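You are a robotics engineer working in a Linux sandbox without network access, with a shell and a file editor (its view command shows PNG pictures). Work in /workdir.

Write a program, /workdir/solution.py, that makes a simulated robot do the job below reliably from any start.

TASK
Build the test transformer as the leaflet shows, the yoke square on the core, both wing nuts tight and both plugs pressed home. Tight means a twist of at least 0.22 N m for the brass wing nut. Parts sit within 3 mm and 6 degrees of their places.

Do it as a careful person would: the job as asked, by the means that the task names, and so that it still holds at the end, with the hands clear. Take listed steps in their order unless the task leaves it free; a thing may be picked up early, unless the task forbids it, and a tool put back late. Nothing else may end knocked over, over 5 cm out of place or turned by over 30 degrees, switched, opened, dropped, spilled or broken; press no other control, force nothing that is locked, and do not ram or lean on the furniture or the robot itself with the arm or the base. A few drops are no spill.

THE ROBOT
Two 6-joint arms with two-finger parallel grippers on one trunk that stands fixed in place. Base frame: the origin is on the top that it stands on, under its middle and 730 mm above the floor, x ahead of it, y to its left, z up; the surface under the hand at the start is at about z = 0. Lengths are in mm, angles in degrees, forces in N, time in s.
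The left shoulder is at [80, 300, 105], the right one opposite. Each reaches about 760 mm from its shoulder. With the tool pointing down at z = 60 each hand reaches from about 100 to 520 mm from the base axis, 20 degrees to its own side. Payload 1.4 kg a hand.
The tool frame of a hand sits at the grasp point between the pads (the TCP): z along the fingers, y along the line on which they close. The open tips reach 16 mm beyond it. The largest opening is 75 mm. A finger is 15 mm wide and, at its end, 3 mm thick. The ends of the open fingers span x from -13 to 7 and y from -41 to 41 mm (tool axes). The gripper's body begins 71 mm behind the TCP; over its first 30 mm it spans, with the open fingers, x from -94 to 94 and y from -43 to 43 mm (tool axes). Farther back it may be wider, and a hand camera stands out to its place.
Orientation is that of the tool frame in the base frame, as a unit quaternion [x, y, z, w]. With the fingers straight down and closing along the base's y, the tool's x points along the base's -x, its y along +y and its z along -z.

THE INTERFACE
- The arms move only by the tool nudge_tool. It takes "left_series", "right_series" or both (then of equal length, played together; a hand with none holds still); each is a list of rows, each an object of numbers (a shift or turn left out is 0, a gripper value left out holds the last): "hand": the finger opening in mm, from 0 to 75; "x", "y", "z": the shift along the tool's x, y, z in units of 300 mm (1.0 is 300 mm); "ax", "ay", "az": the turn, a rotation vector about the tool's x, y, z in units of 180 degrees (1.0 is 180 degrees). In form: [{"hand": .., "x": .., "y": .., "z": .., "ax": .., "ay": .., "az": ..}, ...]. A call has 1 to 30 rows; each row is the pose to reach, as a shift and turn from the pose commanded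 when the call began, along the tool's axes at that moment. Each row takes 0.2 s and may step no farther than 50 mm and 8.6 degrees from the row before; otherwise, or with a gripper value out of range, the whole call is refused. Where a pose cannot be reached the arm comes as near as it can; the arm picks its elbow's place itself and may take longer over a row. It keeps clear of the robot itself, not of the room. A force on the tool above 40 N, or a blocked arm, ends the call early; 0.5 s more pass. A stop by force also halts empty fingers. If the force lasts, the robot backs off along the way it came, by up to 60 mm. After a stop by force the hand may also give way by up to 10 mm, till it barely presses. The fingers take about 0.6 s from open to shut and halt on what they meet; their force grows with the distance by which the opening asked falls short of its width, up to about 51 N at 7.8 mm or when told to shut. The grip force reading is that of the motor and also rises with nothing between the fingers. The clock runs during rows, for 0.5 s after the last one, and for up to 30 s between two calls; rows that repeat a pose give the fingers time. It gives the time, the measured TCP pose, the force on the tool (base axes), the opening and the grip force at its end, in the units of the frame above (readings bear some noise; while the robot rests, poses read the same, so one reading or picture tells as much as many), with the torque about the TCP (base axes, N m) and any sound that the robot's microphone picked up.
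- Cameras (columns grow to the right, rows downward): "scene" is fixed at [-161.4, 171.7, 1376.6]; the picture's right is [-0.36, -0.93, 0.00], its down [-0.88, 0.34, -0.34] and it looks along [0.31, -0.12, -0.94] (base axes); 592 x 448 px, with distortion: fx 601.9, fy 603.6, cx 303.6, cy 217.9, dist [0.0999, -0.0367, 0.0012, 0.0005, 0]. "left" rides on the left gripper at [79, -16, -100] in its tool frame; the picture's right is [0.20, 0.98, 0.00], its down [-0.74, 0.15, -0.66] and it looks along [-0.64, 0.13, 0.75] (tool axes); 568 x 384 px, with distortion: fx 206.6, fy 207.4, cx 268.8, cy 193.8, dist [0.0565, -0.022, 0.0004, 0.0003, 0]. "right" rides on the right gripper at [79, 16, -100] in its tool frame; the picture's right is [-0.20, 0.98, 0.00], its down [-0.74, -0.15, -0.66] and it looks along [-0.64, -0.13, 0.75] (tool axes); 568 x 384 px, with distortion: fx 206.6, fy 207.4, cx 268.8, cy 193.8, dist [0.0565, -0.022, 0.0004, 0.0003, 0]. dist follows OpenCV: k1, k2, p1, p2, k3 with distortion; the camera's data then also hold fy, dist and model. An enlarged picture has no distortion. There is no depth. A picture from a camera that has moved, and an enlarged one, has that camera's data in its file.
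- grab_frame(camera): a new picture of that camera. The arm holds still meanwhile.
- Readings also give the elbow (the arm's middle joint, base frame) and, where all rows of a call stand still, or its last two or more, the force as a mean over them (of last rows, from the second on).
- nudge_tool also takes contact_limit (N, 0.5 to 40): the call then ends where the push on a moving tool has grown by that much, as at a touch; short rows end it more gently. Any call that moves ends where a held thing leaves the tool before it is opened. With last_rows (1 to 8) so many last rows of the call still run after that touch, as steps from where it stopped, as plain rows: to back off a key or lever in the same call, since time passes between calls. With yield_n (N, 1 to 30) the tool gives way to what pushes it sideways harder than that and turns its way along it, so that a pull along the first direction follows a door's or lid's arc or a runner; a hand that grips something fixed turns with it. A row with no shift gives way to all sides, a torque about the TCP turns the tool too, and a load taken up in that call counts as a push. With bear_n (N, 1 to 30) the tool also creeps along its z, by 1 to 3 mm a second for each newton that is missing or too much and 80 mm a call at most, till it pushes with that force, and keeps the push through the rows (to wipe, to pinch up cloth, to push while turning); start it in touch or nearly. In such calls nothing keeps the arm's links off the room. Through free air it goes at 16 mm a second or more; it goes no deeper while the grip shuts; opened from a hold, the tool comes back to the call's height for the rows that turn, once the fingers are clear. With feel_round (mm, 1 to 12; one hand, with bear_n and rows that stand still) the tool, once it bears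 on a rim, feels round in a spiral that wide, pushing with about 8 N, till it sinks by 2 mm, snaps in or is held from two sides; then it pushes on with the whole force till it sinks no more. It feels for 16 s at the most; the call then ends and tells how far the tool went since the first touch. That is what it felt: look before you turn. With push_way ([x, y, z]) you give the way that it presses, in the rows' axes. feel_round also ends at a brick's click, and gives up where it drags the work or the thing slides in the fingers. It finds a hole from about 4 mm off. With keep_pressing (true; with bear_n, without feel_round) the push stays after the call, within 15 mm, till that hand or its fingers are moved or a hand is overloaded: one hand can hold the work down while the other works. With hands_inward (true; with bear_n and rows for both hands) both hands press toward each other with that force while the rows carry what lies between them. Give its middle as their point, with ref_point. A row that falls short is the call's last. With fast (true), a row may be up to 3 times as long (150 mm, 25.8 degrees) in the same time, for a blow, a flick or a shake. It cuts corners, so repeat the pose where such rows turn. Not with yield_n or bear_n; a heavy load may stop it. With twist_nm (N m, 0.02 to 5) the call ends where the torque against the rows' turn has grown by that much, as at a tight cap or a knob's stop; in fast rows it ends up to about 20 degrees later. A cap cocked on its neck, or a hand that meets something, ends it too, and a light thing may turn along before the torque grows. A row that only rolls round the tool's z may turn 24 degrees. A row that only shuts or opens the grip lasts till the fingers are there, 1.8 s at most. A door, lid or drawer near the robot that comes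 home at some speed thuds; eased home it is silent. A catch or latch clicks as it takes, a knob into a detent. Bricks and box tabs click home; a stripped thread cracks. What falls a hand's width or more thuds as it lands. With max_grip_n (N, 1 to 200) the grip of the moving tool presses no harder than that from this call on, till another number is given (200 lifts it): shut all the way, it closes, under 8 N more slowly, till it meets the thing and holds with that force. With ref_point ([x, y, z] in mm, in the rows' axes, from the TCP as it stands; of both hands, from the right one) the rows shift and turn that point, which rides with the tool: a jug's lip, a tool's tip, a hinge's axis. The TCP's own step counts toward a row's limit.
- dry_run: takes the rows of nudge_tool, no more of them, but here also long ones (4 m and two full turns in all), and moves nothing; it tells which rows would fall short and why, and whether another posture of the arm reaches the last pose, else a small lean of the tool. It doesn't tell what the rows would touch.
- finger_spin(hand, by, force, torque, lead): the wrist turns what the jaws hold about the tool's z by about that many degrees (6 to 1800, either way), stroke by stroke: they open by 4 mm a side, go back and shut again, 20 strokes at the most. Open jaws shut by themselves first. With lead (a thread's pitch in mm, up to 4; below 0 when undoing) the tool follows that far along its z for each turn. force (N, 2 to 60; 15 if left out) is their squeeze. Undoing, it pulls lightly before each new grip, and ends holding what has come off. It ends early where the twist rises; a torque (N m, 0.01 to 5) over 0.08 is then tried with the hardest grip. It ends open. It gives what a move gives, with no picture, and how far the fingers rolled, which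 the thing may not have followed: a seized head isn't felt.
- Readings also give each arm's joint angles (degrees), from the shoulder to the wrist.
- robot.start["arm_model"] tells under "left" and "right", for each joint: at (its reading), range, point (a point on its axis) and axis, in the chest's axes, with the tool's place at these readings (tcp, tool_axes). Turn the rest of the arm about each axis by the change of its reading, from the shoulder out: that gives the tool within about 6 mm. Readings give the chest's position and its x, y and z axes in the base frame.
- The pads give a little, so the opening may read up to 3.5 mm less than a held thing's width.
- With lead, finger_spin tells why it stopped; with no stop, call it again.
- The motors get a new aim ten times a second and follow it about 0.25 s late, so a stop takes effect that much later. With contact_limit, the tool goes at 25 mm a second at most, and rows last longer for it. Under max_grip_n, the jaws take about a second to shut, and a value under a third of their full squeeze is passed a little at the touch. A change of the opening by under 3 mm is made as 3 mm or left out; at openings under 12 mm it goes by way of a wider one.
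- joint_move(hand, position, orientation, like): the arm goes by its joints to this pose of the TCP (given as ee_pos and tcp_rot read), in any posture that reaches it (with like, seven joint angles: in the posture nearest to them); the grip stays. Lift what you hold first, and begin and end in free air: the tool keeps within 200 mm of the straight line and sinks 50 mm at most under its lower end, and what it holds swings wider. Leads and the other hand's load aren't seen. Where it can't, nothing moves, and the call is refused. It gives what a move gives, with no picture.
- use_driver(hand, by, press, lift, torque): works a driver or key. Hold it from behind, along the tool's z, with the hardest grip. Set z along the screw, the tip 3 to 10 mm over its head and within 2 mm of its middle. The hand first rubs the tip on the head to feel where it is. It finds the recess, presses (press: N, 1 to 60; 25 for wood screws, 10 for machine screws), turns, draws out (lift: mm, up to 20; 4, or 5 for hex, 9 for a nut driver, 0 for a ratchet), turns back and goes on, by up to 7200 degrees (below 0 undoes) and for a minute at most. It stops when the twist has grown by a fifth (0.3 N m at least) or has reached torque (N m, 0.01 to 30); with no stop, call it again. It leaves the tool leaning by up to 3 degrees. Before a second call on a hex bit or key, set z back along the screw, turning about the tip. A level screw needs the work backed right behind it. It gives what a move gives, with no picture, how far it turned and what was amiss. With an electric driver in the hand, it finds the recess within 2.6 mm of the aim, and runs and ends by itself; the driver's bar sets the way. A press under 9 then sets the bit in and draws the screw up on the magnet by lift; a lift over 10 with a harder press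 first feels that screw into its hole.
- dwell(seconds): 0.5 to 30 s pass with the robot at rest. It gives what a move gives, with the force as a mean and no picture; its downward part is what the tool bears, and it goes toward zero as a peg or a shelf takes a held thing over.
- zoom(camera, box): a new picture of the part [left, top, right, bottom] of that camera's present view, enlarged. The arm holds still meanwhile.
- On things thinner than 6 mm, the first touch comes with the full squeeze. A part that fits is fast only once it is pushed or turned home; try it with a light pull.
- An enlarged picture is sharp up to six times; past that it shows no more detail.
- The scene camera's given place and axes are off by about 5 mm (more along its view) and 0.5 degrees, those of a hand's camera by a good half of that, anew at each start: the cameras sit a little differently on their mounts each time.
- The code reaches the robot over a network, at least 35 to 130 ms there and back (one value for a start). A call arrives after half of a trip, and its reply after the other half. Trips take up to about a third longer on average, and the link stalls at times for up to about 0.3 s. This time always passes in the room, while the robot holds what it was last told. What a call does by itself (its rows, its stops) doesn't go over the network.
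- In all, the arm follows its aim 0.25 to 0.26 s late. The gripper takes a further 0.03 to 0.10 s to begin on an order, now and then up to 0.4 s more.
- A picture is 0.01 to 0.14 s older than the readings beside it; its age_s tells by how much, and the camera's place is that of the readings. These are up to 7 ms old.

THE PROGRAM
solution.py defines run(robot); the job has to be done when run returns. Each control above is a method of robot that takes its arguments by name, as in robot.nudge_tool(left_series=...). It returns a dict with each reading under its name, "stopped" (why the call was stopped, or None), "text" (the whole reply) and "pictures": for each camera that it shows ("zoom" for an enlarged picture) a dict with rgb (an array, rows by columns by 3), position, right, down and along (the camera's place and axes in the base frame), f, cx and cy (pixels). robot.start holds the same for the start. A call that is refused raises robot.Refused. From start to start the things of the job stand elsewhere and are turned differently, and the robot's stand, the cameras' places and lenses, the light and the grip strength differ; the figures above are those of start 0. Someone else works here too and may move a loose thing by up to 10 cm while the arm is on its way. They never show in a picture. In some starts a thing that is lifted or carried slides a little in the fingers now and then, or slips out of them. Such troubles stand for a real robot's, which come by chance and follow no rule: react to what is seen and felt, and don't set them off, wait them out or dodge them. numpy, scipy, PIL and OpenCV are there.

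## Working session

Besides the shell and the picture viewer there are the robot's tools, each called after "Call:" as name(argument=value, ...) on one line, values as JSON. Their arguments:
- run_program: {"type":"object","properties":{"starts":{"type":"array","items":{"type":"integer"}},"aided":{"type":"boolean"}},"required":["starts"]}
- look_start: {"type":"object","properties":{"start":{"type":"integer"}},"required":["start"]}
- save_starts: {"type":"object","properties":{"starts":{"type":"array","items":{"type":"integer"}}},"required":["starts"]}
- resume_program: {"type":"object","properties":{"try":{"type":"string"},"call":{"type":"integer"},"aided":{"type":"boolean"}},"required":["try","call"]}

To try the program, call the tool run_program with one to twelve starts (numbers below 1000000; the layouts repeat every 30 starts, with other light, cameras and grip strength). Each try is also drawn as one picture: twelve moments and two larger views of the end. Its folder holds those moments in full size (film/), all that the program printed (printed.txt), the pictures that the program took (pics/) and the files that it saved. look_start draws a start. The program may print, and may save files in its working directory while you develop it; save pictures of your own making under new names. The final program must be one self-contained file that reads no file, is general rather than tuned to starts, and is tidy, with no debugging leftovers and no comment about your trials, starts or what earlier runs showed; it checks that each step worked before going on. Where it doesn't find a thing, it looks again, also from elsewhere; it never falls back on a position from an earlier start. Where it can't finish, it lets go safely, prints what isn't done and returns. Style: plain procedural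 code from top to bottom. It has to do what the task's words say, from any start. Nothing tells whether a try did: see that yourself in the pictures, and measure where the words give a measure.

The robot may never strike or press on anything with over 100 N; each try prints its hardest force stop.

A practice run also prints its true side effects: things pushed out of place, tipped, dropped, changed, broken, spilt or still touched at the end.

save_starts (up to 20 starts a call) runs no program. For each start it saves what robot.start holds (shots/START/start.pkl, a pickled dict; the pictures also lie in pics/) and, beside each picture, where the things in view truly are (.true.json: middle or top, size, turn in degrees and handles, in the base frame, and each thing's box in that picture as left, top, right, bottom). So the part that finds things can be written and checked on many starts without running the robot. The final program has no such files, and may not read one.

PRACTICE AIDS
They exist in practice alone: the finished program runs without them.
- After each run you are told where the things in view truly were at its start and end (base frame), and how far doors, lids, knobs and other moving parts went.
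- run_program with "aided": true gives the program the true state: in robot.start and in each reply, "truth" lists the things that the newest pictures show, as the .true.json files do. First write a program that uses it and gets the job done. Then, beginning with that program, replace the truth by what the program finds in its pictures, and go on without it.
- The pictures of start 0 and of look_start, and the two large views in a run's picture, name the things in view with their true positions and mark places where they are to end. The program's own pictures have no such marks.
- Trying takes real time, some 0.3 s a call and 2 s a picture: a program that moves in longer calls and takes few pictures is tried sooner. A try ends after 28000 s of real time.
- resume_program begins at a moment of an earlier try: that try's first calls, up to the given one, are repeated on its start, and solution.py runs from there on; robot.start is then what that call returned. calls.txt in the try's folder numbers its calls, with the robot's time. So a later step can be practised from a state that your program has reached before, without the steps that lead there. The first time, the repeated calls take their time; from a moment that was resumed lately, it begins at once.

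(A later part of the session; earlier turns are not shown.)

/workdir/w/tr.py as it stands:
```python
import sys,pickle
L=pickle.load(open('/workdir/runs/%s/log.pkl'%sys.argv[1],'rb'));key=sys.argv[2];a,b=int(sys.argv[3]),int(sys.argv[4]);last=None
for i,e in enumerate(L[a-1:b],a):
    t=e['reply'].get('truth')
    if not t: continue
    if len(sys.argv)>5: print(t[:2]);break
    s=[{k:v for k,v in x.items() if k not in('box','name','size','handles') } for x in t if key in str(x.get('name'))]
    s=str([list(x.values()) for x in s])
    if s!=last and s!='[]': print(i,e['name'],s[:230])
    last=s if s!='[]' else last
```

Call:
run_program(starts=[61,65,66,76,112,49,50,53,54,56,57,59], aided=true)

```text
start 61: the program ran to its end; ended at 955 s after 503 calls; force stops 0; side effects: none; picture: runs/018_start61/film.png
truly, at the start (base frame, mm): fibre spacer middle [259.0, 191.0, 14.0], turned -54.0 degrees; red coil middle [381.0, 199.0, 35.0], turned -147.0 degrees; fibre spacer middle [270.0, -175.0, 14.0], turned -90.0 degrees; blue coil middle [371.0, -230.0, 35.0], turned 93.0 degrees; insulating plate middle [280.0, 335.0, 25.0], turned -90.0 degrees; iron yoke middle [380.0, 335.0, 23.0], turned -86.0 degrees; clamp bar middle [455.0, 270.0, 26.0], turned -90.0 degrees; brass wing nut middle [279.0, -284.0, 18.0], turned 114.0 degrees; brass wing nut middle [299.0, -340.0, 18.0], turned -102.0 degrees; bridging plug middle [411.0, -315.0, 17.0], turned -169.0 degrees; lamp plug middle [386.0, -443.0, 16.0], turned -72.0 degrees; black measuring lead middle [461.0, 472.0, 2.0]; yellow measuring lead middle [462.0, -472.0, 2.0]; transformer leaflet middle [645.0, 228.0, 133.0], turned -90.0 degrees; red measuring lead middle [461.0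, 525.0, 2.0]; blue measuring lead middle [461.0, -525.0, 2.0]
truly, at the end (base frame, mm): fibre spacer middle [345.0, 42.0, 58.0], turned 180.0 degrees; red coil middle [337.0, 42.0, 87.0], turned -90.0 degrees; fibre spacer middle [345.0, -42.0, 58.0], turned -90.0 degrees; blue coil middle [337.0, -42.0, 87.0], turned -90.0 degrees; insulating plate middle [345.0, 0.0, 115.0], turned -90.0 degrees; iron yoke middle [344.0, 0.0, 133.0], turned 90.0 degrees; clamp bar middle [345.0, 1.0, 150.0], turned -91.0 degrees; brass wing nut middle [345.0, 90.0, 164.0], turned 127.0 degrees; brass wing nut middle [345.0, -90.0, 164.0], turned 99.0 degrees; bridging plug middle [309.0, 43.0, 118.0], turned 90.0 degrees; lamp plug middle [309.0, -42.0, 121.0], turned 90.0 degrees; yellow measuring lead middle [462.0, -472.0, 2.0]; black measuring lead middle [461.0, 472.0, 2.0]; blue measuring lead middle [461.0, -525.0, 2.0]; red measuring lead middle [461.0, 525.0, 2.0]; yellow test plug middle [592.0, -458.0, 7.0], turned -90.0 degrees
 229  413.4 WENT WRONG pick left nut
 385  765.2 PUSH bridging plug [ 24.   -41.57   0.  ]
 449  867.4 WENT WRONG pick lamp plug
 503 The transformer is built.
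 503 SNAP end t 955.0

start 65: the program ran to its end; ended at 876 s after 494 calls; force stops 0; side effects: none; picture: runs/018_start65/film.png
truly, at the start (base frame, mm): fibre spacer middle [270.0, 125.0, 14.0], turned -90.0 degrees; red coil middle [358.0, 142.0, 35.0], turned -65.0 degrees; fibre spacer middle [344.0, -246.0, 14.0], turned 175.0 degrees; blue coil middle [422.0, -263.0, 35.0], turned -20.0 degrees; insulating plate middle [280.0, 285.0, 25.0], turned -90.0 degrees; iron yoke middle [380.0, 285.0, 23.0], turned -86.0 degrees; clamp bar middle [455.0, 220.0, 26.0], turned -90.0 degrees; brass wing nut middle [414.0, -387.0, 18.0], turned -24.0 degrees; brass wing nut middle [267.0, -305.0, 18.0], turned -118.0 degrees; bridging plug middle [319.0, -398.0, 17.0], turned 129.0 degrees; lamp plug middle [422.0, -460.0, 17.0], turned 123.0 degrees; black measuring lead middle [461.0, 422.0, 2.0]; red measuring lead middle [461.0, 475.0, 2.0]; black test plug middle [592.0, 408.0, 7.0], turned -90.0 degrees; yellow measuring lead middle [462.0, -522.0, 2.0]; transformer stand middle [345.0, -50.0, 89.0], turned -90.0 degrees
truly, at the end (base frame, mm): fibre spacer middle [345.0, -8.0, 58.0], turned 180.0 degrees; red coil middle [337.0, -8.0, 87.0], turned -90.0 degrees; fibre spacer middle [345.0, -92.0, 58.0], turned -90.0 degrees; blue coil middle [337.0, -92.0, 87.0], turned -90.0 degrees; insulating plate middle [345.0, -50.0, 115.0], turned -90.0 degrees; iron yoke middle [345.0, -50.0, 133.0], turned 90.0 degrees; clamp bar middle [345.0, -50.0, 150.0], turned -90.0 degrees; brass wing nut middle [345.0, -140.0, 164.0], turned 102.0 degrees; brass wing nut middle [345.0, 40.0, 164.0], turned 128.0 degrees; bridging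 plug middle [309.0, -8.0, 117.0], turned 90.0 degrees; lamp plug middle [309.0, -93.0, 122.0], turned 90.0 degrees; black measuring lead middle [461.0, 422.0, 2.0]; red measuring lead middle [461.0, 475.0, 2.0]; yellow measuring lead middle [462.0, -522.0, 2.0]; blue measuring lead middle [461.0, -575.0, 2.0]; black test plug middle [592.0, 436.0, 7.0], turned -90.0 degrees
 296  519.0 WENT WRONG place right nut
 494 The transformer is built.
 494 SNAP end t 876.0

start 66: the program ran to its end; ended at 739 s after 437 calls; force stops 0; side effects: none; picture: runs/018_start66/film.png
truly, at the start (base frame, mm): fibre spacer middle [270.0, 125.0, 14.0], turned -90.0 degrees; red coil middle [384.0, 150.0, 35.0], turned 174.0 degrees; fibre spacer middle [270.0, -225.0, 14.0], turned -90.0 degrees; blue coil middle [367.0, -266.0, 35.0], turned -6.0 degrees; insulating plate middle [280.0, 285.0, 25.0], turned -90.0 degrees; iron yoke middle [380.0, 285.0, 23.0], turned -86.0 degrees; clamp bar middle [455.0, 220.0, 26.0], turned -90.0 degrees; brass wing nut middle [401.0, -190.0, 18.0], turned -165.0 degrees; brass wing nut middle [331.0, -348.0, 18.0], turned 103.0 degrees; bridging plug middle [413.0, -400.0, 17.0], turned -117.0 degrees; lamp plug middle [472.0, -369.0, 17.0], turned 14.0 degrees; black measuring lead middle [461.0, 422.0, 2.0]; red measuring lead middle [461.0, 475.0, 2.0]; black test plug middle [592.0, 408.0, 7.0], turned -90.0 degrees; yellow measuring lead middle [462.0, -522.0, 2.0]; transformer stand middle [345.0, -50.0, 89.0], turned -90.0 degrees
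truly, at the end (base frame, mm): fibre spacer middle [345.0, -8.0, 58.0], turned -180.0 degrees; red coil middle [338.0, -8.0, 87.0], turned -90.0 degrees; fibre spacer middle [345.0, -92.0, 58.0], turned 0.0 degrees; blue coil middle [338.0, -92.0, 87.0], turned -90.0 degrees; insulating plate middle [345.0, -50.0, 115.0], turned -90.0 degrees; iron yoke middle [345.0, -50.0, 133.0], turned 90.0 degrees; clamp bar middle [346.0, -50.0, 150.0], turned -90.0 degrees; brass wing nut middle [339.0, -221.0, 17.0], turned -178.0 degrees; brass wing nut middle [332.0, -350.0, 17.0], turned 103.0 degrees; bridging plug middle [310.0, -8.0, 118.0], turned -90.0 degrees; lamp plug middle [310.0, -92.0, 121.0], turned 90.0 degrees; black measuring lead middle [461.0, 422.0, 2.0]; red measuring lead middle [461.0, 475.0, 2.0]; yellow measuring lead middle [462.0, -522.0, 2.0]; blue measuring lead middle [461.0, -575.0, 2.0]; yellow test plug middle [592.0, -508.0, 7.0], turned -90.0 degrees
 265 GAVE UP left nut
 273  493.5 WEDGED 10.7
 281  503.1 WEDGED 10.7
 289  514.2 WEDGED 10.7
 297  523.4 WEDGED 10.7
 297 GAVE UP right nut
 305  535.1 WEDGED 10.7
 313  544.5 WEDGED 11.5
 437 The transformer is built.
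 437 SNAP end t 739.2

start 76: the program ran to its end; ended at 1043 s after 538 calls; force stops 0; side effects: none; picture: runs/018_start76/film.png
truly, at the start (base frame, mm): fibre spacer middle [270.0, 225.0, 14.0], turned -90.0 degrees; red coil middle [380.0, 207.0, 35.0], turned 106.0 degrees; fibre spacer middle [257.0, -152.0, 14.0], turned -41.0 degrees; blue coil middle [489.0, -325.0, 35.0], turned 121.0 degrees; insulating plate middle [280.0, 385.0, 25.0], turned -90.0 degrees; iron yoke middle [376.0, 350.0, 23.0], turned 134.0 degrees; clamp bar middle [455.0, 320.0, 26.0], turned -90.0 degrees; brass wing nut middle [283.0, -296.0, 18.0], turned -20.0 degrees; brass wing nut middle [347.0, -211.0, 18.0], turned 37.0 degrees; bridging plug middle [326.0, -281.0, 17.0], turned 158.0 degrees; lamp plug middle [492.0, -88.0, 17.0], turned 63.0 degrees; yellow measuring lead middle [462.0, -422.0, 2.0]; blue measuring lead middle [461.0, -475.0, 2.0]; transformer leaflet middle [645.0, 278.0, 133.0], turned -90.0 degrees; yellow test plug middle [592.0, -408.0, 7.0], turned -90.0 degrees; black measuring lead middle [461.0, 522.0, 2.0]
truly, at the end (base frame, mm): fibre spacer middle [345.0, 93.0, 58.0], turned 179.0 degrees; red coil middle [337.0, 93.0, 87.0], turned -90.0 degrees; fibre spacer middle [345.0, 9.0, 58.0], turned 0.0 degrees; blue coil middle [337.0, 9.0, 87.0], turned -90.0 degrees; insulating plate middle [345.0, 51.0, 115.0], turned 90.0 degrees; iron yoke middle [343.0, 50.0, 133.0], turned 90.0 degrees; clamp bar middle [344.0, 50.0, 150.0], turned 90.0 degrees; brass wing nut middle [344.0, -40.0, 164.0], turned 95.0 degrees; brass wing nut middle [345.0, 140.0, 164.0], turned 40.0 degrees; bridging plug middle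 [309.0, 93.0, 117.0], turned 90.0 degrees; lamp plug middle [309.0, 9.0, 121.0], turned 90.0 degrees; yellow measuring lead middle [462.0, -422.0, 2.0]; blue measuring lead middle [461.0, -475.0, 2.0]; black measuring lead middle [461.0, 522.0, 2.0]; red measuring lead middle [461.0, 575.0, 2.0]; yellow test plug middle [592.0, -436.0, 7.0], turned -90.0 degrees
 256  497.5 WENT WRONG pick left nut
 336  668.3 WENT WRONG pick right nut
 488  963.2 PUSH lamp plug [-76.21 -44.     0.  ]
 538 The transformer is built.
 538 SNAP end t 1042.7

start 112: the program ran to its end; ended at 940 s after 525 calls; force stops 0; side effects: none; picture: runs/018_start112/film.png
truly, at the start (base frame, mm): fibre spacer middle [270.0, 75.0, 14.0], turned -90.0 degrees; red coil middle [358.0, 92.0, 35.0], turned -65.0 degrees; fibre spacer middle [258.0, -301.0, 14.0], turned 93.0 degrees; blue coil middle [357.0, -292.0, 35.0], turned -110.0 degrees; insulating plate middle [280.0, 235.0, 25.0], turned -90.0 degrees; iron yoke middle [380.0, 235.0, 23.0], turned -86.0 degrees; clamp bar middle [455.0, 170.0, 26.0], turned -90.0 degrees; brass wing nut middle [270.0, -370.0, 20.0], turned -120.0 degrees; brass wing nut middle [314.0, -386.0, 18.0], turned 66.0 degrees; bridging plug middle [405.0, -411.0, 17.0], turned -170.0 degrees; lamp plug middle [427.0, -461.0, 17.0], turned -64.0 degrees; black measuring lead middle [461.0, 372.0, 2.0]; red measuring lead middle [461.0, 425.0, 2.0]; transformer stand middle [345.0, -100.0, 89.0], turned -90.0 degrees; transformer kit board middle [365.0, -100.0, 13.0], turned -90.0 degrees; black test plug middle [592.0, 358.0, 7.0], turned -90.0 degrees
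truly, at the end (base frame, mm): fibre spacer middle [345.0, -58.0, 58.0], turned 179.0 degrees; red coil middle [337.0, -58.0, 87.0], turned -91.0 degrees; fibre spacer middle [345.0, -142.0, 58.0], turned -90.0 degrees; blue coil middle [337.0, -142.0, 87.0], turned -90.0 degrees; insulating plate middle [345.0, -100.0, 115.0], turned -90.0 degrees; iron yoke middle [344.0, -101.0, 133.0], turned -90.0 degrees; clamp bar middle [345.0, -99.0, 150.0], turned -90.0 degrees; brass wing nut middle [345.0, -10.0, 164.0], turned -83.0 degrees; bridging plug middle [309.0, -57.0, 117.0], turned 89.0 degrees; lamp plug middle [309.0, -142.0, 122.0], turned 90.0 degrees; red measuring lead middle [461.0, 425.0, 2.0]; black measuring lead middle [461.0, 372.0, 2.0]; yellow measuring lead middle [462.0, -572.0, 2.0]; blue measuring lead middle [461.0, -625.0, 2.0]; red test plug middle [592.0, 439.0, 7.0], turned -90.0 degrees; red test plug middle [592.0, 411.0, 7.0], turned -90.0 degrees
 340  654.7 PUSH bridging plug [22.78 85.    0.  ]
 350  683.4 PUSH bridging plug [22.78 85.    0.  ]
 375  735.6 WENT WRONG pick bridging plug
 525 The transformer is built.
 525 SNAP end t 940.4

start 49: the program ran to its end; ended at 966 s after 511 calls; force stops 0; side effects: none; picture: runs/018_start49/film.png
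truly, at the start (base frame, mm): fibre spacer middle [270.0, 175.0, 14.0], turned -90.0 degrees; red coil middle [375.0, 173.0, 35.0], turned -102.0 degrees; fibre spacer middle [260.0, -190.0, 14.0], turned 92.0 degrees; blue coil middle [412.0, -150.0, 35.0], turned 89.0 degrees; insulating plate middle [280.0, 335.0, 25.0], turned -90.0 degrees; iron yoke middle [395.0, 307.0, 23.0], turned -89.0 degrees; clamp bar middle [455.0, 270.0, 26.0], turned -90.0 degrees; brass wing nut middle [304.0, -298.0, 18.0], turned -91.0 degrees; brass wing nut middle [426.0, -250.0, 18.0], turned -95.0 degrees; bridging plug middle [317.0, -157.0, 17.0], turned 114.0 degrees; lamp plug middle [416.0, -401.0, 17.0], turned 159.0 degrees; black measuring lead middle [461.0, 472.0, 2.0]; yellow measuring lead middle [462.0, -472.0, 2.0]; transformer leaflet middle [645.0, 228.0, 133.0], turned -90.0 degrees; red measuring lead middle [461.0, 525.0, 2.0]; blue measuring lead middle [461.0, -525.0, 2.0]
truly, at the end (base frame, mm): fibre spacer middle [345.0, 42.0, 58.0], turned 180.0 degrees; red coil middle [337.0, 42.0, 87.0], turned -90.0 degrees; fibre spacer middle [345.0, -42.0, 58.0], turned 180.0 degrees; blue coil middle [337.0, -42.0, 87.0], turned -90.0 degrees; insulating plate middle [345.0, 0.0, 115.0], turned -90.0 degrees; iron yoke middle [345.0, 1.0, 133.0], turned 89.0 degrees; clamp bar middle [345.0, 0.0, 150.0], turned -90.0 degrees; brass wing nut middle [345.0, -90.0, 164.0], turned 100.0 degrees; brass wing nut middle [345.0, 90.0, 164.0], turned 126.0 degrees; bridging plug middle [309.0, 42.0, 118.0], turned 90.0 degrees; lamp plug middle [309.0, -42.0, 121.0], turned 90.0 degrees; yellow measuring lead middle [462.0, -472.0, 2.0]; black measuring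 lead middle [461.0, 472.0, 2.0]; blue measuring lead middle [461.0, -525.0, 2.0]; red measuring lead middle [461.0, 525.0, 2.0]; yellow test plug middle [592.0, -458.0, 7.0], turned -90.0 degrees
 228  432.8 WENT WRONG pick left nut
 310  609.9 WENT WRONG pick right nut
 511 The transformer is built.
 511 SNAP end t 966.4

start 50: the program ran to its end; ended at 970 s after 498 calls; force stops 0; side effects: none; picture: runs/018_start50/film.png
truly, at the start (base frame, mm): fibre spacer middle [266.0, 253.0, 14.0], turned 77.0 degrees; red coil middle [390.0, 304.0, 35.0], turned -18.0 degrees; fibre spacer middle [260.0, -109.0, 14.0], turned 48.0 degrees; blue coil middle [354.0, -63.0, 35.0], turned -107.0 degrees; insulating plate middle [280.0, 435.0, 25.0], turned -90.0 degrees; iron yoke middle [380.0, 435.0, 23.0], turned -86.0 degrees; clamp bar middle [455.0, 370.0, 26.0], turned -90.0 degrees; brass wing nut middle [431.0, -30.0, 18.0], turned 93.0 degrees; brass wing nut middle [276.0, -183.0, 18.0], turned -83.0 degrees; bridging plug middle [408.0, -157.0, 17.0], turned -5.0 degrees; lamp plug middle [427.0, -292.0, 17.0], turned -30.0 degrees; yellow measuring lead middle [462.0, -372.0, 2.0]; blue measuring lead middle [461.0, -425.0, 2.0]; black measuring lead middle [461.0, 572.0, 2.0]; red measuring lead middle [461.0, 625.0, 2.0]; yellow test plug middle [592.0, -358.0, 7.0], turned -90.0 degrees
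truly, at the end (base frame, mm): fibre spacer middle [345.0, 142.0, 58.0], turned 90.0 degrees; red coil middle [337.0, 142.0, 87.0], turned -90.0 degrees; fibre spacer middle [345.0, 58.0, 58.0], turned 90.0 degrees; blue coil middle [337.0, 58.0, 87.0], turned -90.0 degrees; insulating plate middle [345.0, 100.0, 115.0], turned 90.0 degrees; iron yoke middle [345.0, 100.0, 133.0], turned 90.0 degrees; clamp bar middle [345.0, 101.0, 150.0], turned 90.0 degrees; brass wing nut middle [345.0, 190.0, 164.0], turned 38.0 degrees; brass wing nut middle [345.0, 10.0, 164.0], turned 97.0 degrees; bridging plug middle [309.0, 142.0, 117.0], turned 90.0 degrees; lamp plug middle [309.0, 58.0, 121.0], turned 90.0 degrees; blue measuring lead middle [461.0, -425.0, 2.0]; yellow measuring lead middle [462.0, -372.0, 2.0]; black measuring lead middle [461.0, 572.0, 2.0]; red measuring lead middle [461.0, 625.0, 2.0]; transformer stand middle [345.0, 100.0, 89.0], turned -90.0 degrees
  74  143.9 WENT WRONG pick right spacer
 244  466.7 WENT WRONG pick left nut
 325  646.6 WENT WRONG pick right nut
 403  819.0 PUSH bridging plug [ 0. 88.  0.]
 498 The transformer is built.
 498 SNAP end t 969.8

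start 53: the program ran to its end; ended at 986 s after 516 calls; force stops 0; side effects: none; picture: runs/018_start53/film.png
truly, at the start (base frame, mm): fibre spacer middle [294.0, 135.0, 14.0], turned -169.0 degrees; red coil middle [383.0, 107.0, 35.0], turned -91.0 degrees; fibre spacer middle [270.0, -275.0, 14.0], turned -90.0 degrees; blue coil middle [357.0, -292.0, 35.0], turned -110.0 degrees; insulating plate middle [280.0, 235.0, 25.0], turned -90.0 degrees; iron yoke middle [380.0, 235.0, 23.0], turned -86.0 degrees; clamp bar middle [455.0, 170.0, 26.0], turned -90.0 degrees; brass wing nut middle [429.0, -269.0, 18.0], turned 115.0 degrees; brass wing nut middle [401.0, -396.0, 18.0], turned 107.0 degrees; bridging plug middle [326.0, -428.0, 17.0], turned -60.0 degrees; lamp plug middle [485.0, -368.0, 17.0], turned -147.0 degrees; black measuring lead middle [461.0, 372.0, 2.0]; red measuring lead middle [461.0, 425.0, 2.0]; transformer stand middle [345.0, -100.0, 89.0], turned -90.0 degrees; transformer kit board middle [365.0, -100.0, 13.0], turned -90.0 degrees; black test plug middle [592.0, 358.0, 7.0], turned -90.0 degrees
truly, at the end (base frame, mm): fibre spacer middle [345.0, -58.0, 58.0], turned -180.0 degrees; red coil middle [337.0, -58.0, 87.0], turned -90.0 degrees; fibre spacer middle [345.0, -142.0, 58.0], turned 1.0 degrees; blue coil middle [337.0, -142.0, 87.0], turned -90.0 degrees; insulating plate middle [345.0, -100.0, 115.0], turned -90.0 degrees; iron yoke middle [345.0, -101.0, 133.0], turned -90.0 degrees; clamp bar middle [345.0, -100.0, 150.0], turned -90.0 degrees; brass wing nut middle [345.0, -10.0, 164.0], turned 98.0 degrees; bridging plug middle [309.0, -58.0, 117.0], turned 90.0 degrees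; lamp plug middle [310.0, -142.0, 122.0], turned 90.0 degrees; red measuring lead middle [461.0, 425.0, 2.0]; black measuring lead middle [461.0, 372.0, 2.0]; yellow measuring lead middle [462.0, -572.0, 2.0]; blue measuring lead middle [461.0, -625.0, 2.0]; red test plug middle [592.0, 439.0, 7.0], turned -90.0 degrees; red test plug middle [592.0, 411.0, 7.0], turned -90.0 degrees
  21   36.5 ASTRAY left [ 0.09 -1.31  2.67 -1.61 -0.15  0.33]
 217  395.6 WENT WRONG pick left nut
 228  414.8 WENT WRONG place left nut
 317  604.9 PUSH right nut [22.78 85.    0.  ]
 516 The transformer is built.
 516 SNAP end t 985.8

start 54: the program ran to its end; ended at 969 s after 488 calls; force stops 0; side effects: none; picture: runs/018_start54/film.png
truly, at the start (base frame, mm): fibre spacer middle [270.0, 275.0, 14.0], turned -90.0 degrees; red coil middle [357.0, 264.0, 35.0], turned 152.0 degrees; fibre spacer middle [279.0, -168.0, 14.0], turned 91.0 degrees; blue coil middle [401.0, -111.0, 35.0], turned 135.0 degrees; insulating plate middle [280.0, 435.0, 25.0], turned -90.0 degrees; iron yoke middle [376.0, 369.0, 23.0], turned 160.0 degrees; clamp bar middle [455.0, 370.0, 26.0], turned -90.0 degrees; brass wing nut middle [407.0, -216.0, 18.0], turned -74.0 degrees; brass wing nut middle [261.0, -22.0, 18.0], turned 79.0 degrees; bridging plug middle [370.0, -190.0, 32.0], turned -90.0 degrees; lamp plug middle [485.0, -70.0, 17.0], turned 95.0 degrees; yellow measuring lead middle [462.0, -372.0, 2.0]; blue measuring lead middle [461.0, -425.0, 2.0]; transformer stand middle [345.0, 100.0, 89.0], turned -90.0 degrees; transformer kit board middle [365.0, 100.0, 13.0], turned -90.0 degrees; yellow test plug middle [592.0, -358.0, 7.0], turned -90.0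 degrees
truly, at the end (base frame, mm): fibre spacer middle [345.0, 142.0, 58.0], turned -180.0 degrees; red coil middle [337.0, 142.0, 87.0], turned -90.0 degrees; fibre spacer middle [345.0, 58.0, 58.0], turned -180.0 degrees; blue coil middle [337.0, 58.0, 87.0], turned -90.0 degrees; insulating plate middle [345.0, 100.0, 115.0], turned 90.0 degrees; iron yoke middle [345.0, 99.0, 133.0], turned 90.0 degrees; clamp bar middle [346.0, 100.0, 150.0], turned 90.0 degrees; brass wing nut middle [345.0, 10.0, 164.0], turned 101.0 degrees; brass wing nut middle [345.0, 190.0, 164.0], turned 71.0 degrees; bridging plug middle [370.0, -189.0, 32.0], turned -92.0 degrees; lamp plug middle [310.0, 58.0, 122.0], turned 90.0 degrees; blue measuring lead middle [461.0, -425.0, 2.0]; yellow measuring lead middle [462.0, -372.0, 2.0]; black measuring lead middle [461.0, 572.0, 2.0]; red measuring lead middle [461.0, 625.0, 2.0]; blue test plug middle [592.0, -439.0, 7.0], turned -90.0 degrees
 227  418.4 WENT WRONG pick left nut
 386  765.6 PUSH bridging plug [-44.    76.21   0.  ]
 397  797.9 WENT WRONG pick bridging plug
 433 GAVE UP bridging plug
 488 The transformer is built.
 488 SNAP end t 968.8

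start 56: the program ran to its end; ended at 1097 s after 644 calls; force stops 0; side effects: none; picture: runs/018_start56/film.png
truly, at the start (base frame, mm): fibre spacer middle [213.0, 175.0, 14.0], turned 71.0 degrees; red coil middle [308.0, 142.0, 35.0], turned -65.0 degrees; fibre spacer middle [220.0, -225.0, 14.0], turned -90.0 degrees; blue coil middle [298.0, -222.0, 35.0], turned 17.0 degrees; insulating plate middle [230.0, 285.0, 25.0], turned -90.0 degrees; iron yoke middle [306.0, 277.0, 23.0], turned -94.0 degrees; clamp bar middle [405.0, 220.0, 26.0], turned -90.0 degrees; brass wing nut middle [369.0, -372.0, 18.0], turned -119.0 degrees; brass wing nut middle [378.0, -241.0, 18.0], turned -92.0 degrees; bridging plug middle [208.0, -323.0, 17.0], turned -65.0 degrees; lamp plug middle [388.0, -420.0, 17.0], turned -114.0 degrees; black measuring lead middle [411.0, 422.0, 2.0]; red measuring lead middle [411.0, 475.0, 2.0]; transformer leaflet middle [595.0, 178.0, 133.0], turned -90.0 degrees; washing basket middle [593.0, -190.0, 60.0], turned -90.0 degrees; blue antistatic t-shirt middle [585.0, -167.0, 49.0], its own corners (two of the hem, then the upper outer ends) [[493.0, -176.0, 10.0], [595.0, -148.0, 7.0], [504.0, -296.0, 17.0], [517.0, -108.0, 6.0]], the middle of its top edge [693.0, -199.0, 10.0], 12% lying open
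truly, at the end (base frame, mm): fibre spacer middle [286.0, -12.0, 58.0], turned 4.0 degrees; red coil middle [278.0, -13.0, 87.0], turned -86.0 degrees; fibre spacer middle [292.0, -96.0, 58.0], turned 4.0 degrees; blue coil middle [284.0, -96.0, 87.0], turned -86.0 degrees; insulating plate middle [289.0, -54.0, 115.0], turned 94.0 degrees; iron yoke middle [288.0, -54.0, 133.0], turned -87.0 degrees; clamp bar middle [289.0, -53.0, 150.0], turned -87.0 degrees; brass wing nut middle [295.0, -144.0, 164.0], turned -77.0 degrees; brass wing nut middle [283.0, 36.0, 164.0], turned 131.0 degrees; bridging plug middle [250.0, -14.0, 117.0], turned 94.0 degrees; lamp plug middle [256.0, -99.0, 122.0], turned 94.0 degrees; black measuring lead middle [411.0, 422.0, 2.0]; red measuring lead middle [411.0, 475.0, 2.0]; yellow measuring lead middle [412.0, -522.0, 2.0]; blue measuring lead middle [411.0, -575.0, 2.0]; black test plug middle [542.0, 436.0, 7.0], turned -90.0 degrees
 357  617.1 WENT WRONG place right nut
 368  637.8 FOLLOW STAND 0.8281786941580757 [-0.06 -1.02  0.    0.    
 446  814.2 WENT WRONG pick bridging plug
 507  911.1 WENT WRONG place bridging plug
 517  926.9 FOLLOW STAND 0.8714733542319749 [-7.82 -4.33  0.    0.    
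 644 The transformer is built.
 644 SNAP end t 1097.2

start 57: the program ran to its end; ended at 1005 s after 506 calls; force stops 0; side effects: none; picture: runs/018_start57/film.png
truly, at the start (base frame, mm): fibre spacer middle [220.0, 175.0, 14.0], turned -90.0 degrees; red coil middle [324.0, 197.0, 35.0], turned 25.0 degrees; blue coil middle [378.0, -188.0, 35.0], turned 175.0 degrees; insulating plate middle [230.0, 335.0, 25.0], turned -90.0 degrees; iron yoke middle [309.0, 335.0, 23.0], turned 103.0 degrees; clamp bar middle [405.0, 270.0, 26.0], turned -90.0 degrees; brass wing nut middle [360.0, -268.0, 18.0], turned 85.0 degrees; brass wing nut middle [370.0, -318.0, 18.0], turned -105.0 degrees; bridging plug middle [279.0, -300.0, 17.0], turned 53.0 degrees; lamp plug middle [452.0, -161.0, 17.0], turned -94.0 degrees; transformer leaflet middle [595.0, 228.0, 133.0], turned -90.0 degrees; black measuring lead middle [411.0, 472.0, 2.0]; yellow measuring lead middle [412.0, -472.0, 2.0]; yellow test plug middle [542.0, -458.0, 7.0], turned -90.0 degrees; red measuring lead middle [411.0, 525.0, 2.0]; blue measuring lead middle [411.0, -525.0, 2.0]
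truly, at the end (base frame, mm): fibre spacer middle [295.0, 42.0, 58.0], turned -180.0 degrees; red coil middle [288.0, 42.0, 87.0], turned -90.0 degrees; fibre spacer middle [295.0, -42.0, 58.0], turned 1.0 degrees; blue coil middle [288.0, -42.0, 87.0], turned -90.0 degrees; insulating plate middle [295.0, 0.0, 115.0], turned -90.0 degrees; iron yoke middle [296.0, 0.0, 133.0], turned 90.0 degrees; clamp bar middle [295.0, 0.0, 150.0], turned -90.0 degrees; brass wing nut middle [295.0, 90.0, 164.0], turned 125.0 degrees; brass wing nut middle [295.0, -90.0, 164.0], turned 132.0 degrees; bridging plug middle [260.0, 42.0, 117.0], turned 90.0 degrees; lamp plug middle [260.0, -43.0, 122.0], turned 90.0 degrees; black measuring lead middle [411.0, 472.0, 2.0]; yellow measuring lead middle [412.0, -472.0, 2.0]; red measuring lead middle [411.0, 525.0, 2.0]; blue measuring lead middle [411.0, -525.0, 2.0]; yellow test plug middle [542.0, -458.0, 7.0], turned -90.0 degrees
 188  390.9 WENT WRONG pick yoke
 233  468.2 WENT WRONG pick left nut
 314  646.3 WENT WRONG pick right nut
 393  822.5 PUSH bridging plug [-48.08  48.08   0.  ]
 506 The transformer is built.
 506 SNAP end t 1005.1

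start 59: the program ran to its end; ended at 950 s after 502 calls; force stops 0; side effects: none; picture: runs/018_start59/film.png
truly, at the start (base frame, mm): fibre spacer middle [261.0, 208.0, 14.0], turned 175.0 degrees; red coil middle [358.0, 192.0, 35.0], turned -65.0 degrees; fibre spacer middle [301.0, -195.0, 14.0], turned -125.0 degrees; blue coil middle [412.0, -196.0, 35.0], turned -18.0 degrees; insulating plate middle [280.0, 335.0, 25.0], turned -90.0 degrees; iron yoke middle [350.0, 303.0, 23.0], turned -81.0 degrees; clamp bar middle [455.0, 270.0, 26.0], turned -90.0 degrees; brass wing nut middle [406.0, -343.0, 18.0], turned 148.0 degrees; brass wing nut middle [290.0, -274.0, 18.0], turned -57.0 degrees; bridging plug middle [408.0, -304.0, 17.0], turned -166.0 degrees; lamp plug middle [444.0, -400.0, 17.0], turned 179.0 degrees; black measuring lead middle [461.0, 472.0, 2.0]; yellow measuring lead middle [462.0, -472.0, 2.0]; transformer leaflet middle [645.0, 228.0, 133.0], turned -90.0 degrees; red measuring lead middle [461.0, 525.0, 2.0]; blue measuring lead middle [461.0, -525.0, 2.0]
truly, at the end (base frame, mm): fibre spacer middle [345.0, 42.0, 58.0], turned 90.0 degrees; red coil middle [337.0, 42.0, 87.0], turned -90.0 degrees; fibre spacer middle [345.0, -42.0, 58.0], turned 0.0 degrees; blue coil middle [337.0, -42.0, 87.0], turned -90.0 degrees; insulating plate middle [345.0, 0.0, 115.0], turned 90.0 degrees; iron yoke middle [347.0, -1.0, 133.0], turned -90.0 degrees; clamp bar middle [344.0, -1.0, 150.0], turned -90.0 degrees; brass wing nut middle [345.0, -90.0, 164.0], turned -82.0 degrees; bridging plug middle [309.0, 43.0, 118.0], turned 90.0 degrees; lamp plug middle [309.0, -42.0, 121.0], turned 90.0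 degrees; yellow measuring lead middle [462.0, -472.0, 2.0]; black measuring lead middle [461.0, 472.0, 2.0]; blue measuring lead middle [461.0, -525.0, 2.0]; red measuring lead middle [461.0, 525.0, 2.0]; yellow test plug middle [592.0, -458.0, 7.0], turned -90.0 degrees; yellow test plug middle [592.0, -486.0, 7.0], turned -90.0 degrees
 105  231.0 ASTRAY right [-0.08  1.42 -1.81  0.97 -0.01 -0.15]
 131  265.8 WENT WRONG pick blue coil
 238  432.4 WENT WRONG pick left nut
 396  777.7 PUSH bridging plug [22.78 85.    0.  ]
 502 The transformer is built.
 502 SNAP end t 949.6
```

```bash
cd /workdir; awk '$1>=212 && $1<=300' runs/018_start66/notes.txt | grep -v "pair\|stand met\|SNAP\|sits\|moved in\|SETTLE" | cut -c1-125 | head -70; python3 w/tr.py 018_start66 nut 212 320 | cut -c1-150 | head -30
```

```text
 214  398.0 DONE bar
 214  398.0 PLAN left nut right False tilt 3 > 61 width 11 to [ 338.25 -223.08   15.74]
 217  406.5 search left nut met 0.81 like 0.85 seen 1.00 n 97
 217    elsewhere (np.float64(13.844843855329346), np.float64(39.430988810480265))
 217  406.5 WENT WRONG pick left nut
 217  406.5 PLAN left nut right False tilt 7 > 61 width 11 to [ 288.32 -258.17   15.74]
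 219  411.0 search left nut met 0.77 like 0.87 seen 1.00 n 130
 221  414.5 see left nut met 0.68 like 0.87 seen 0.91 n 207
 222    at part [-0.14  0.31 -0.59  0.14 -0.25  0.16] 0.6
 223    closed left nut 11.1 of 11
 225  423.5 held left nut met 0.54 like 0.81 seen 0.48 n 90
 227  427.3 held left nut met 0.49 like 0.81 seen 0.44 n 88
 228    borne 1.0 [-1.64 -1.21 -2.01 -0.19  0.3  -0.17]
 233  436.7 WEDGED 11.1
 233  436.7 WENT WRONG place left nut
 234  436.7 held left nut met 0.49 like 0.83 seen 0.45 n 84
 236  440.7 held left nut met 0.53 like 0.85 seen 0.46 n 93
 237    borne 1.0 [ 0.07 -0.55  3.7   0.08  0.17 -0.23]
 241  448.4 WEDGED 11.1
 242  448.4 held left nut met 0.57 like 0.84 seen 0.45 n 81
 244  452.9 held left nut met 0.60 like 0.80 seen 0.50 n 89
 245    borne 1.0 [-1.35 -0.73 -1.08 -0.32  0.08 -0.28]
 249  460.6 WEDGED 10.7
 250  460.6 held left nut met 0.70 like 0.85 seen 0.52 n 81
 252  464.9 held left nut met 0.84 like 0.85 seen 0.52 n 85
 253    borne 1.0 [-1.07  0.19  1.93 -0.    0.11  0.14]
 257  472.6 WEDGED 10.7
 258  472.6 held left nut met 0.79 like 0.90 seen 0.57 n 77
 260  474.3 held left nut met 0.79 like 0.88 seen 0.57 n 86
 261    borne 1.0 [-0.9  -0.24  2.9   0.03 -0.11 -0.04]
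 265  482.1 WEDGED 10.7
 265 GAVE UP left nut
 266  482.1 held left nut met 0.78 like 0.90 seen 0.57 n 79
 268  485.4 held left nut met 0.70 like 0.86 seen 0.54 n 86
 269    borne 1.0 [ 0.05 -0.92  2.26 -0.1  -0.4   0.15]
 273  493.5 WEDGED 10.7
 274  493.5 held left nut met 0.76 like 0.88 seen 0.57 n 80
 276  495.2 held left nut met 0.76 like 0.87 seen 0.56 n 83
 277    borne 1.0 [-0.29 -0.38  2.08 -0.07 -0.1  -0.15]
 281  503.1 WEDGED 10.7
 282  503.1 held left nut met 0.78 like 0.88 seen 0.56 n 78
 284  506.4 held left nut met 0.77 like 0.88 seen 0.56 n 87
 285    borne 1.0 [-0.81  0.15  2.82 -0.    0.03  0.17]
 289  514.2 WEDGED 10.7
 290  514.2 held left nut met 0.82 like 0.90 seen 0.57 n 82
 292  515.8 held left nut met 0.84 like 0.90 seen 0.57 n 88
 293    borne 1.0 [-0.81 -0.17  3.34 -0.16 -0.05  0.23]
 297  523.4 WEDGED 10.7
 297  523.4 DONE left nut
 297 GAVE UP right nut
 298  523.4 held left nut met 0.86 like 0.89 seen 0.57 n 81
 300  527.4 held left nut met 0.80 like 0.89 seen 0.55 n 87
212 nudge_tool [[[398.0, -190.0, 17.0], -165.0, 90, [4.0, 30.0]], [[332.0, -350.0, 17.0], 103.0, 90, [4.0, 30.0]]]
222 nudge_tool [[[400.0, -190.0, 18.0], -166.0, 90, [7.0, 28.0]], [[332.0, -350.0, 17.0], 103.0, 90, [4.0, 30.0]]]
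223 nudge_tool [[[401.0, -191.0, 18.0], -165.0, 92, [9.0, 26.0]], [[332.0, -350.0, 17.0], 103.0, 90, [4.0, 30.0]]]
224 nudge_tool [[[400.0, -191.0, 61.0], -165.0, 92, [52.0, 69.0]], [[332.0, -350.0, 17.0], 103.0, 90, [4.0, 30.0]]]
226 nudge_tool [[[283.0, -255.0, 82.0], 136.0, 34, [67.0, 97.0]], [[332.0, -350.0, 17.0], 103.0, 90, [4.0, 30.0]]]
228 nudge_tool [[[282.0, -255.0, 23.0], 136.0, 34, [7.0, 38.0]], [[332.0, -350.0, 17.0], 103.0, 90, [4.0, 30.0]]]
229 nudge_tool [[[281.0, -255.0, 23.0], 136.0, 34, [7.0, 38.0]], [[332.0, -350.0, 17.0], 103.0, 90, [4.0, 30.0]]]
230 nudge_tool [[[286.0, -252.0, 33.0], 137.0, 33, [18.0, 49.0]], [[332.0, -350.0, 17.0], 103.0, 90, [4.0, 30.0]]]
231 nudge_tool [[[276.0, -263.0, 41.0], 137.0, 33, [25.0, 56.0]], [[332.0, -350.0, 17.0], 103.0, 90, [4.0, 30.0]]]
232 nudge_tool [[[275.0, -262.0, 100.0], 137.0, 33, [84.0, 115.0]], [[332.0, -350.0, 17.0], 103.0, 90, [4.0, 30.0]]]
233 nudge_tool [[[272.0, -263.0, 95.0], 137.0, 33, [80.0, 111.0]], [[332.0, -350.0, 17.0], 103.0, 90, [4.0, 30.0]]]
235 nudge_tool [[[398.0, -194.0, 72.0], -166.0, 92, [64.0, 80.0]], [[332.0, -350.0, 17.0], 103.0, 90, [4.0, 30.0]]]
237 nudge_tool [[[398.0, -194.0, 18.0], -166.0, 92, [9.0, 26.0]], [[332.0, -350.0, 17.0], 103.0, 90, [4.0, 30.0]]]
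239 nudge_tool [[[396.0, -188.0, 18.0], -166.0, 93, [10.0, 26.0]], [[332.0, -350.0, 17.0], 103.0, 90, [4.0, 30.0]]]
240 nudge_tool [[[396.0, -189.0, 76.0], -166.0, 93, [68.0, 84.0]], [[332.0, -350.0, 17.0], 103.0, 90, [4.0, 30.0]]]
241 nudge_tool [[[398.0, -194.0, 76.0], -166.0, 93, [67.0, 84.0]], [[332.0, -350.0, 17.0], 103.0, 90, [4.0, 30.0]]]
243 nudge_tool [[[333.0, -222.0, 78.0], 90.0, 93, [62.0, 95.0]], [[332.0, -350.0, 17.0], 103.0, 90, [4.0, 30.0]]]
245 nudge_tool [[[332.0, -223.0, 20.0], 88.0, 94, [5.0, 36.0]], [[332.0, -350.0, 17.0], 103.0, 90, [4.0, 30.0]]]
247 nudge_tool [[[338.0, -223.0, 20.0], 88.0, 93, [5.0, 35.0]], [[332.0, -350.0, 17.0], 103.0, 90, [4.0, 30.0]]]
248 nudge_tool [[[338.0, -223.0, 80.0], 88.0, 93, [64.0, 95.0]], [[332.0, -350.0, 17.0], 103.0, 90, [4.0, 30.0]]]
249 nudge_tool [[[333.0, -223.0, 80.0], 89.0, 93, [65.0, 95.0]], [[332.0, -350.0, 17.0], 103.0, 90, [4.0, 30.0]]]
251 nudge_tool [[[333.0, -220.0, 73.0], 179.0, 93, [63.0, 83.0]], [[332.0, -350.0, 17.0], 103.0, 90, [4.0, 30.0]]]
253 nudge_tool [[[334.0, -220.0, 18.0], 179.0, 92, [7.0, 28.0]], [[332.0, -350.0, 17.0], 103.0, 90, [4.0, 30.0]]]
255 nudge_tool [[[334.0, -214.0, 18.0], 178.0, 92, [7.0, 28.0]], [[332.0, -350.0, 17.0], 103.0, 90, [4.0, 30.0]]]
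256 nudge_tool [[[332.0, -215.0, 76.0], 178.0, 92, [66.0, 87.0]], [[332.0, -350.0, 17.0], 103.0, 90, [4.0, 30.0]]]
257 nudge_tool [[[333.0, -221.0, 79.0], 179.0, 92, [68.0, 90.0]], [[332.0, -350.0, 17.0], 103.0, 90, [4.0, 30.0]]]
259 nudge_tool [[[333.0, -220.0, 73.0], 179.0, 93, [63.0, 83.0]], [[332.0, -350.0, 17.0], 103.0, 90, [4.0, 30.0]]]
261 nudge_tool [[[333.0, -220.0, 18.0], 179.0, 93, [8.0, 28.0]], [[332.0, -350.0, 17.0], 103.0, 90, [4.0, 30.0]]]
263 nudge_tool [[[333.0, -216.0, 18.0], 179.0, 93, [7.0, 28.0]], [[332.0, -350.0, 17.0], 103.0, 90, [4.0, 30.0]]]
264 nudge_tool [[[332.0, -217.0, 76.0], 179.0, 93, [66.0, 87.0]], [[332.0, -350.0, 17.0], 103.0, 90, [4.0, 30.0]]]
```

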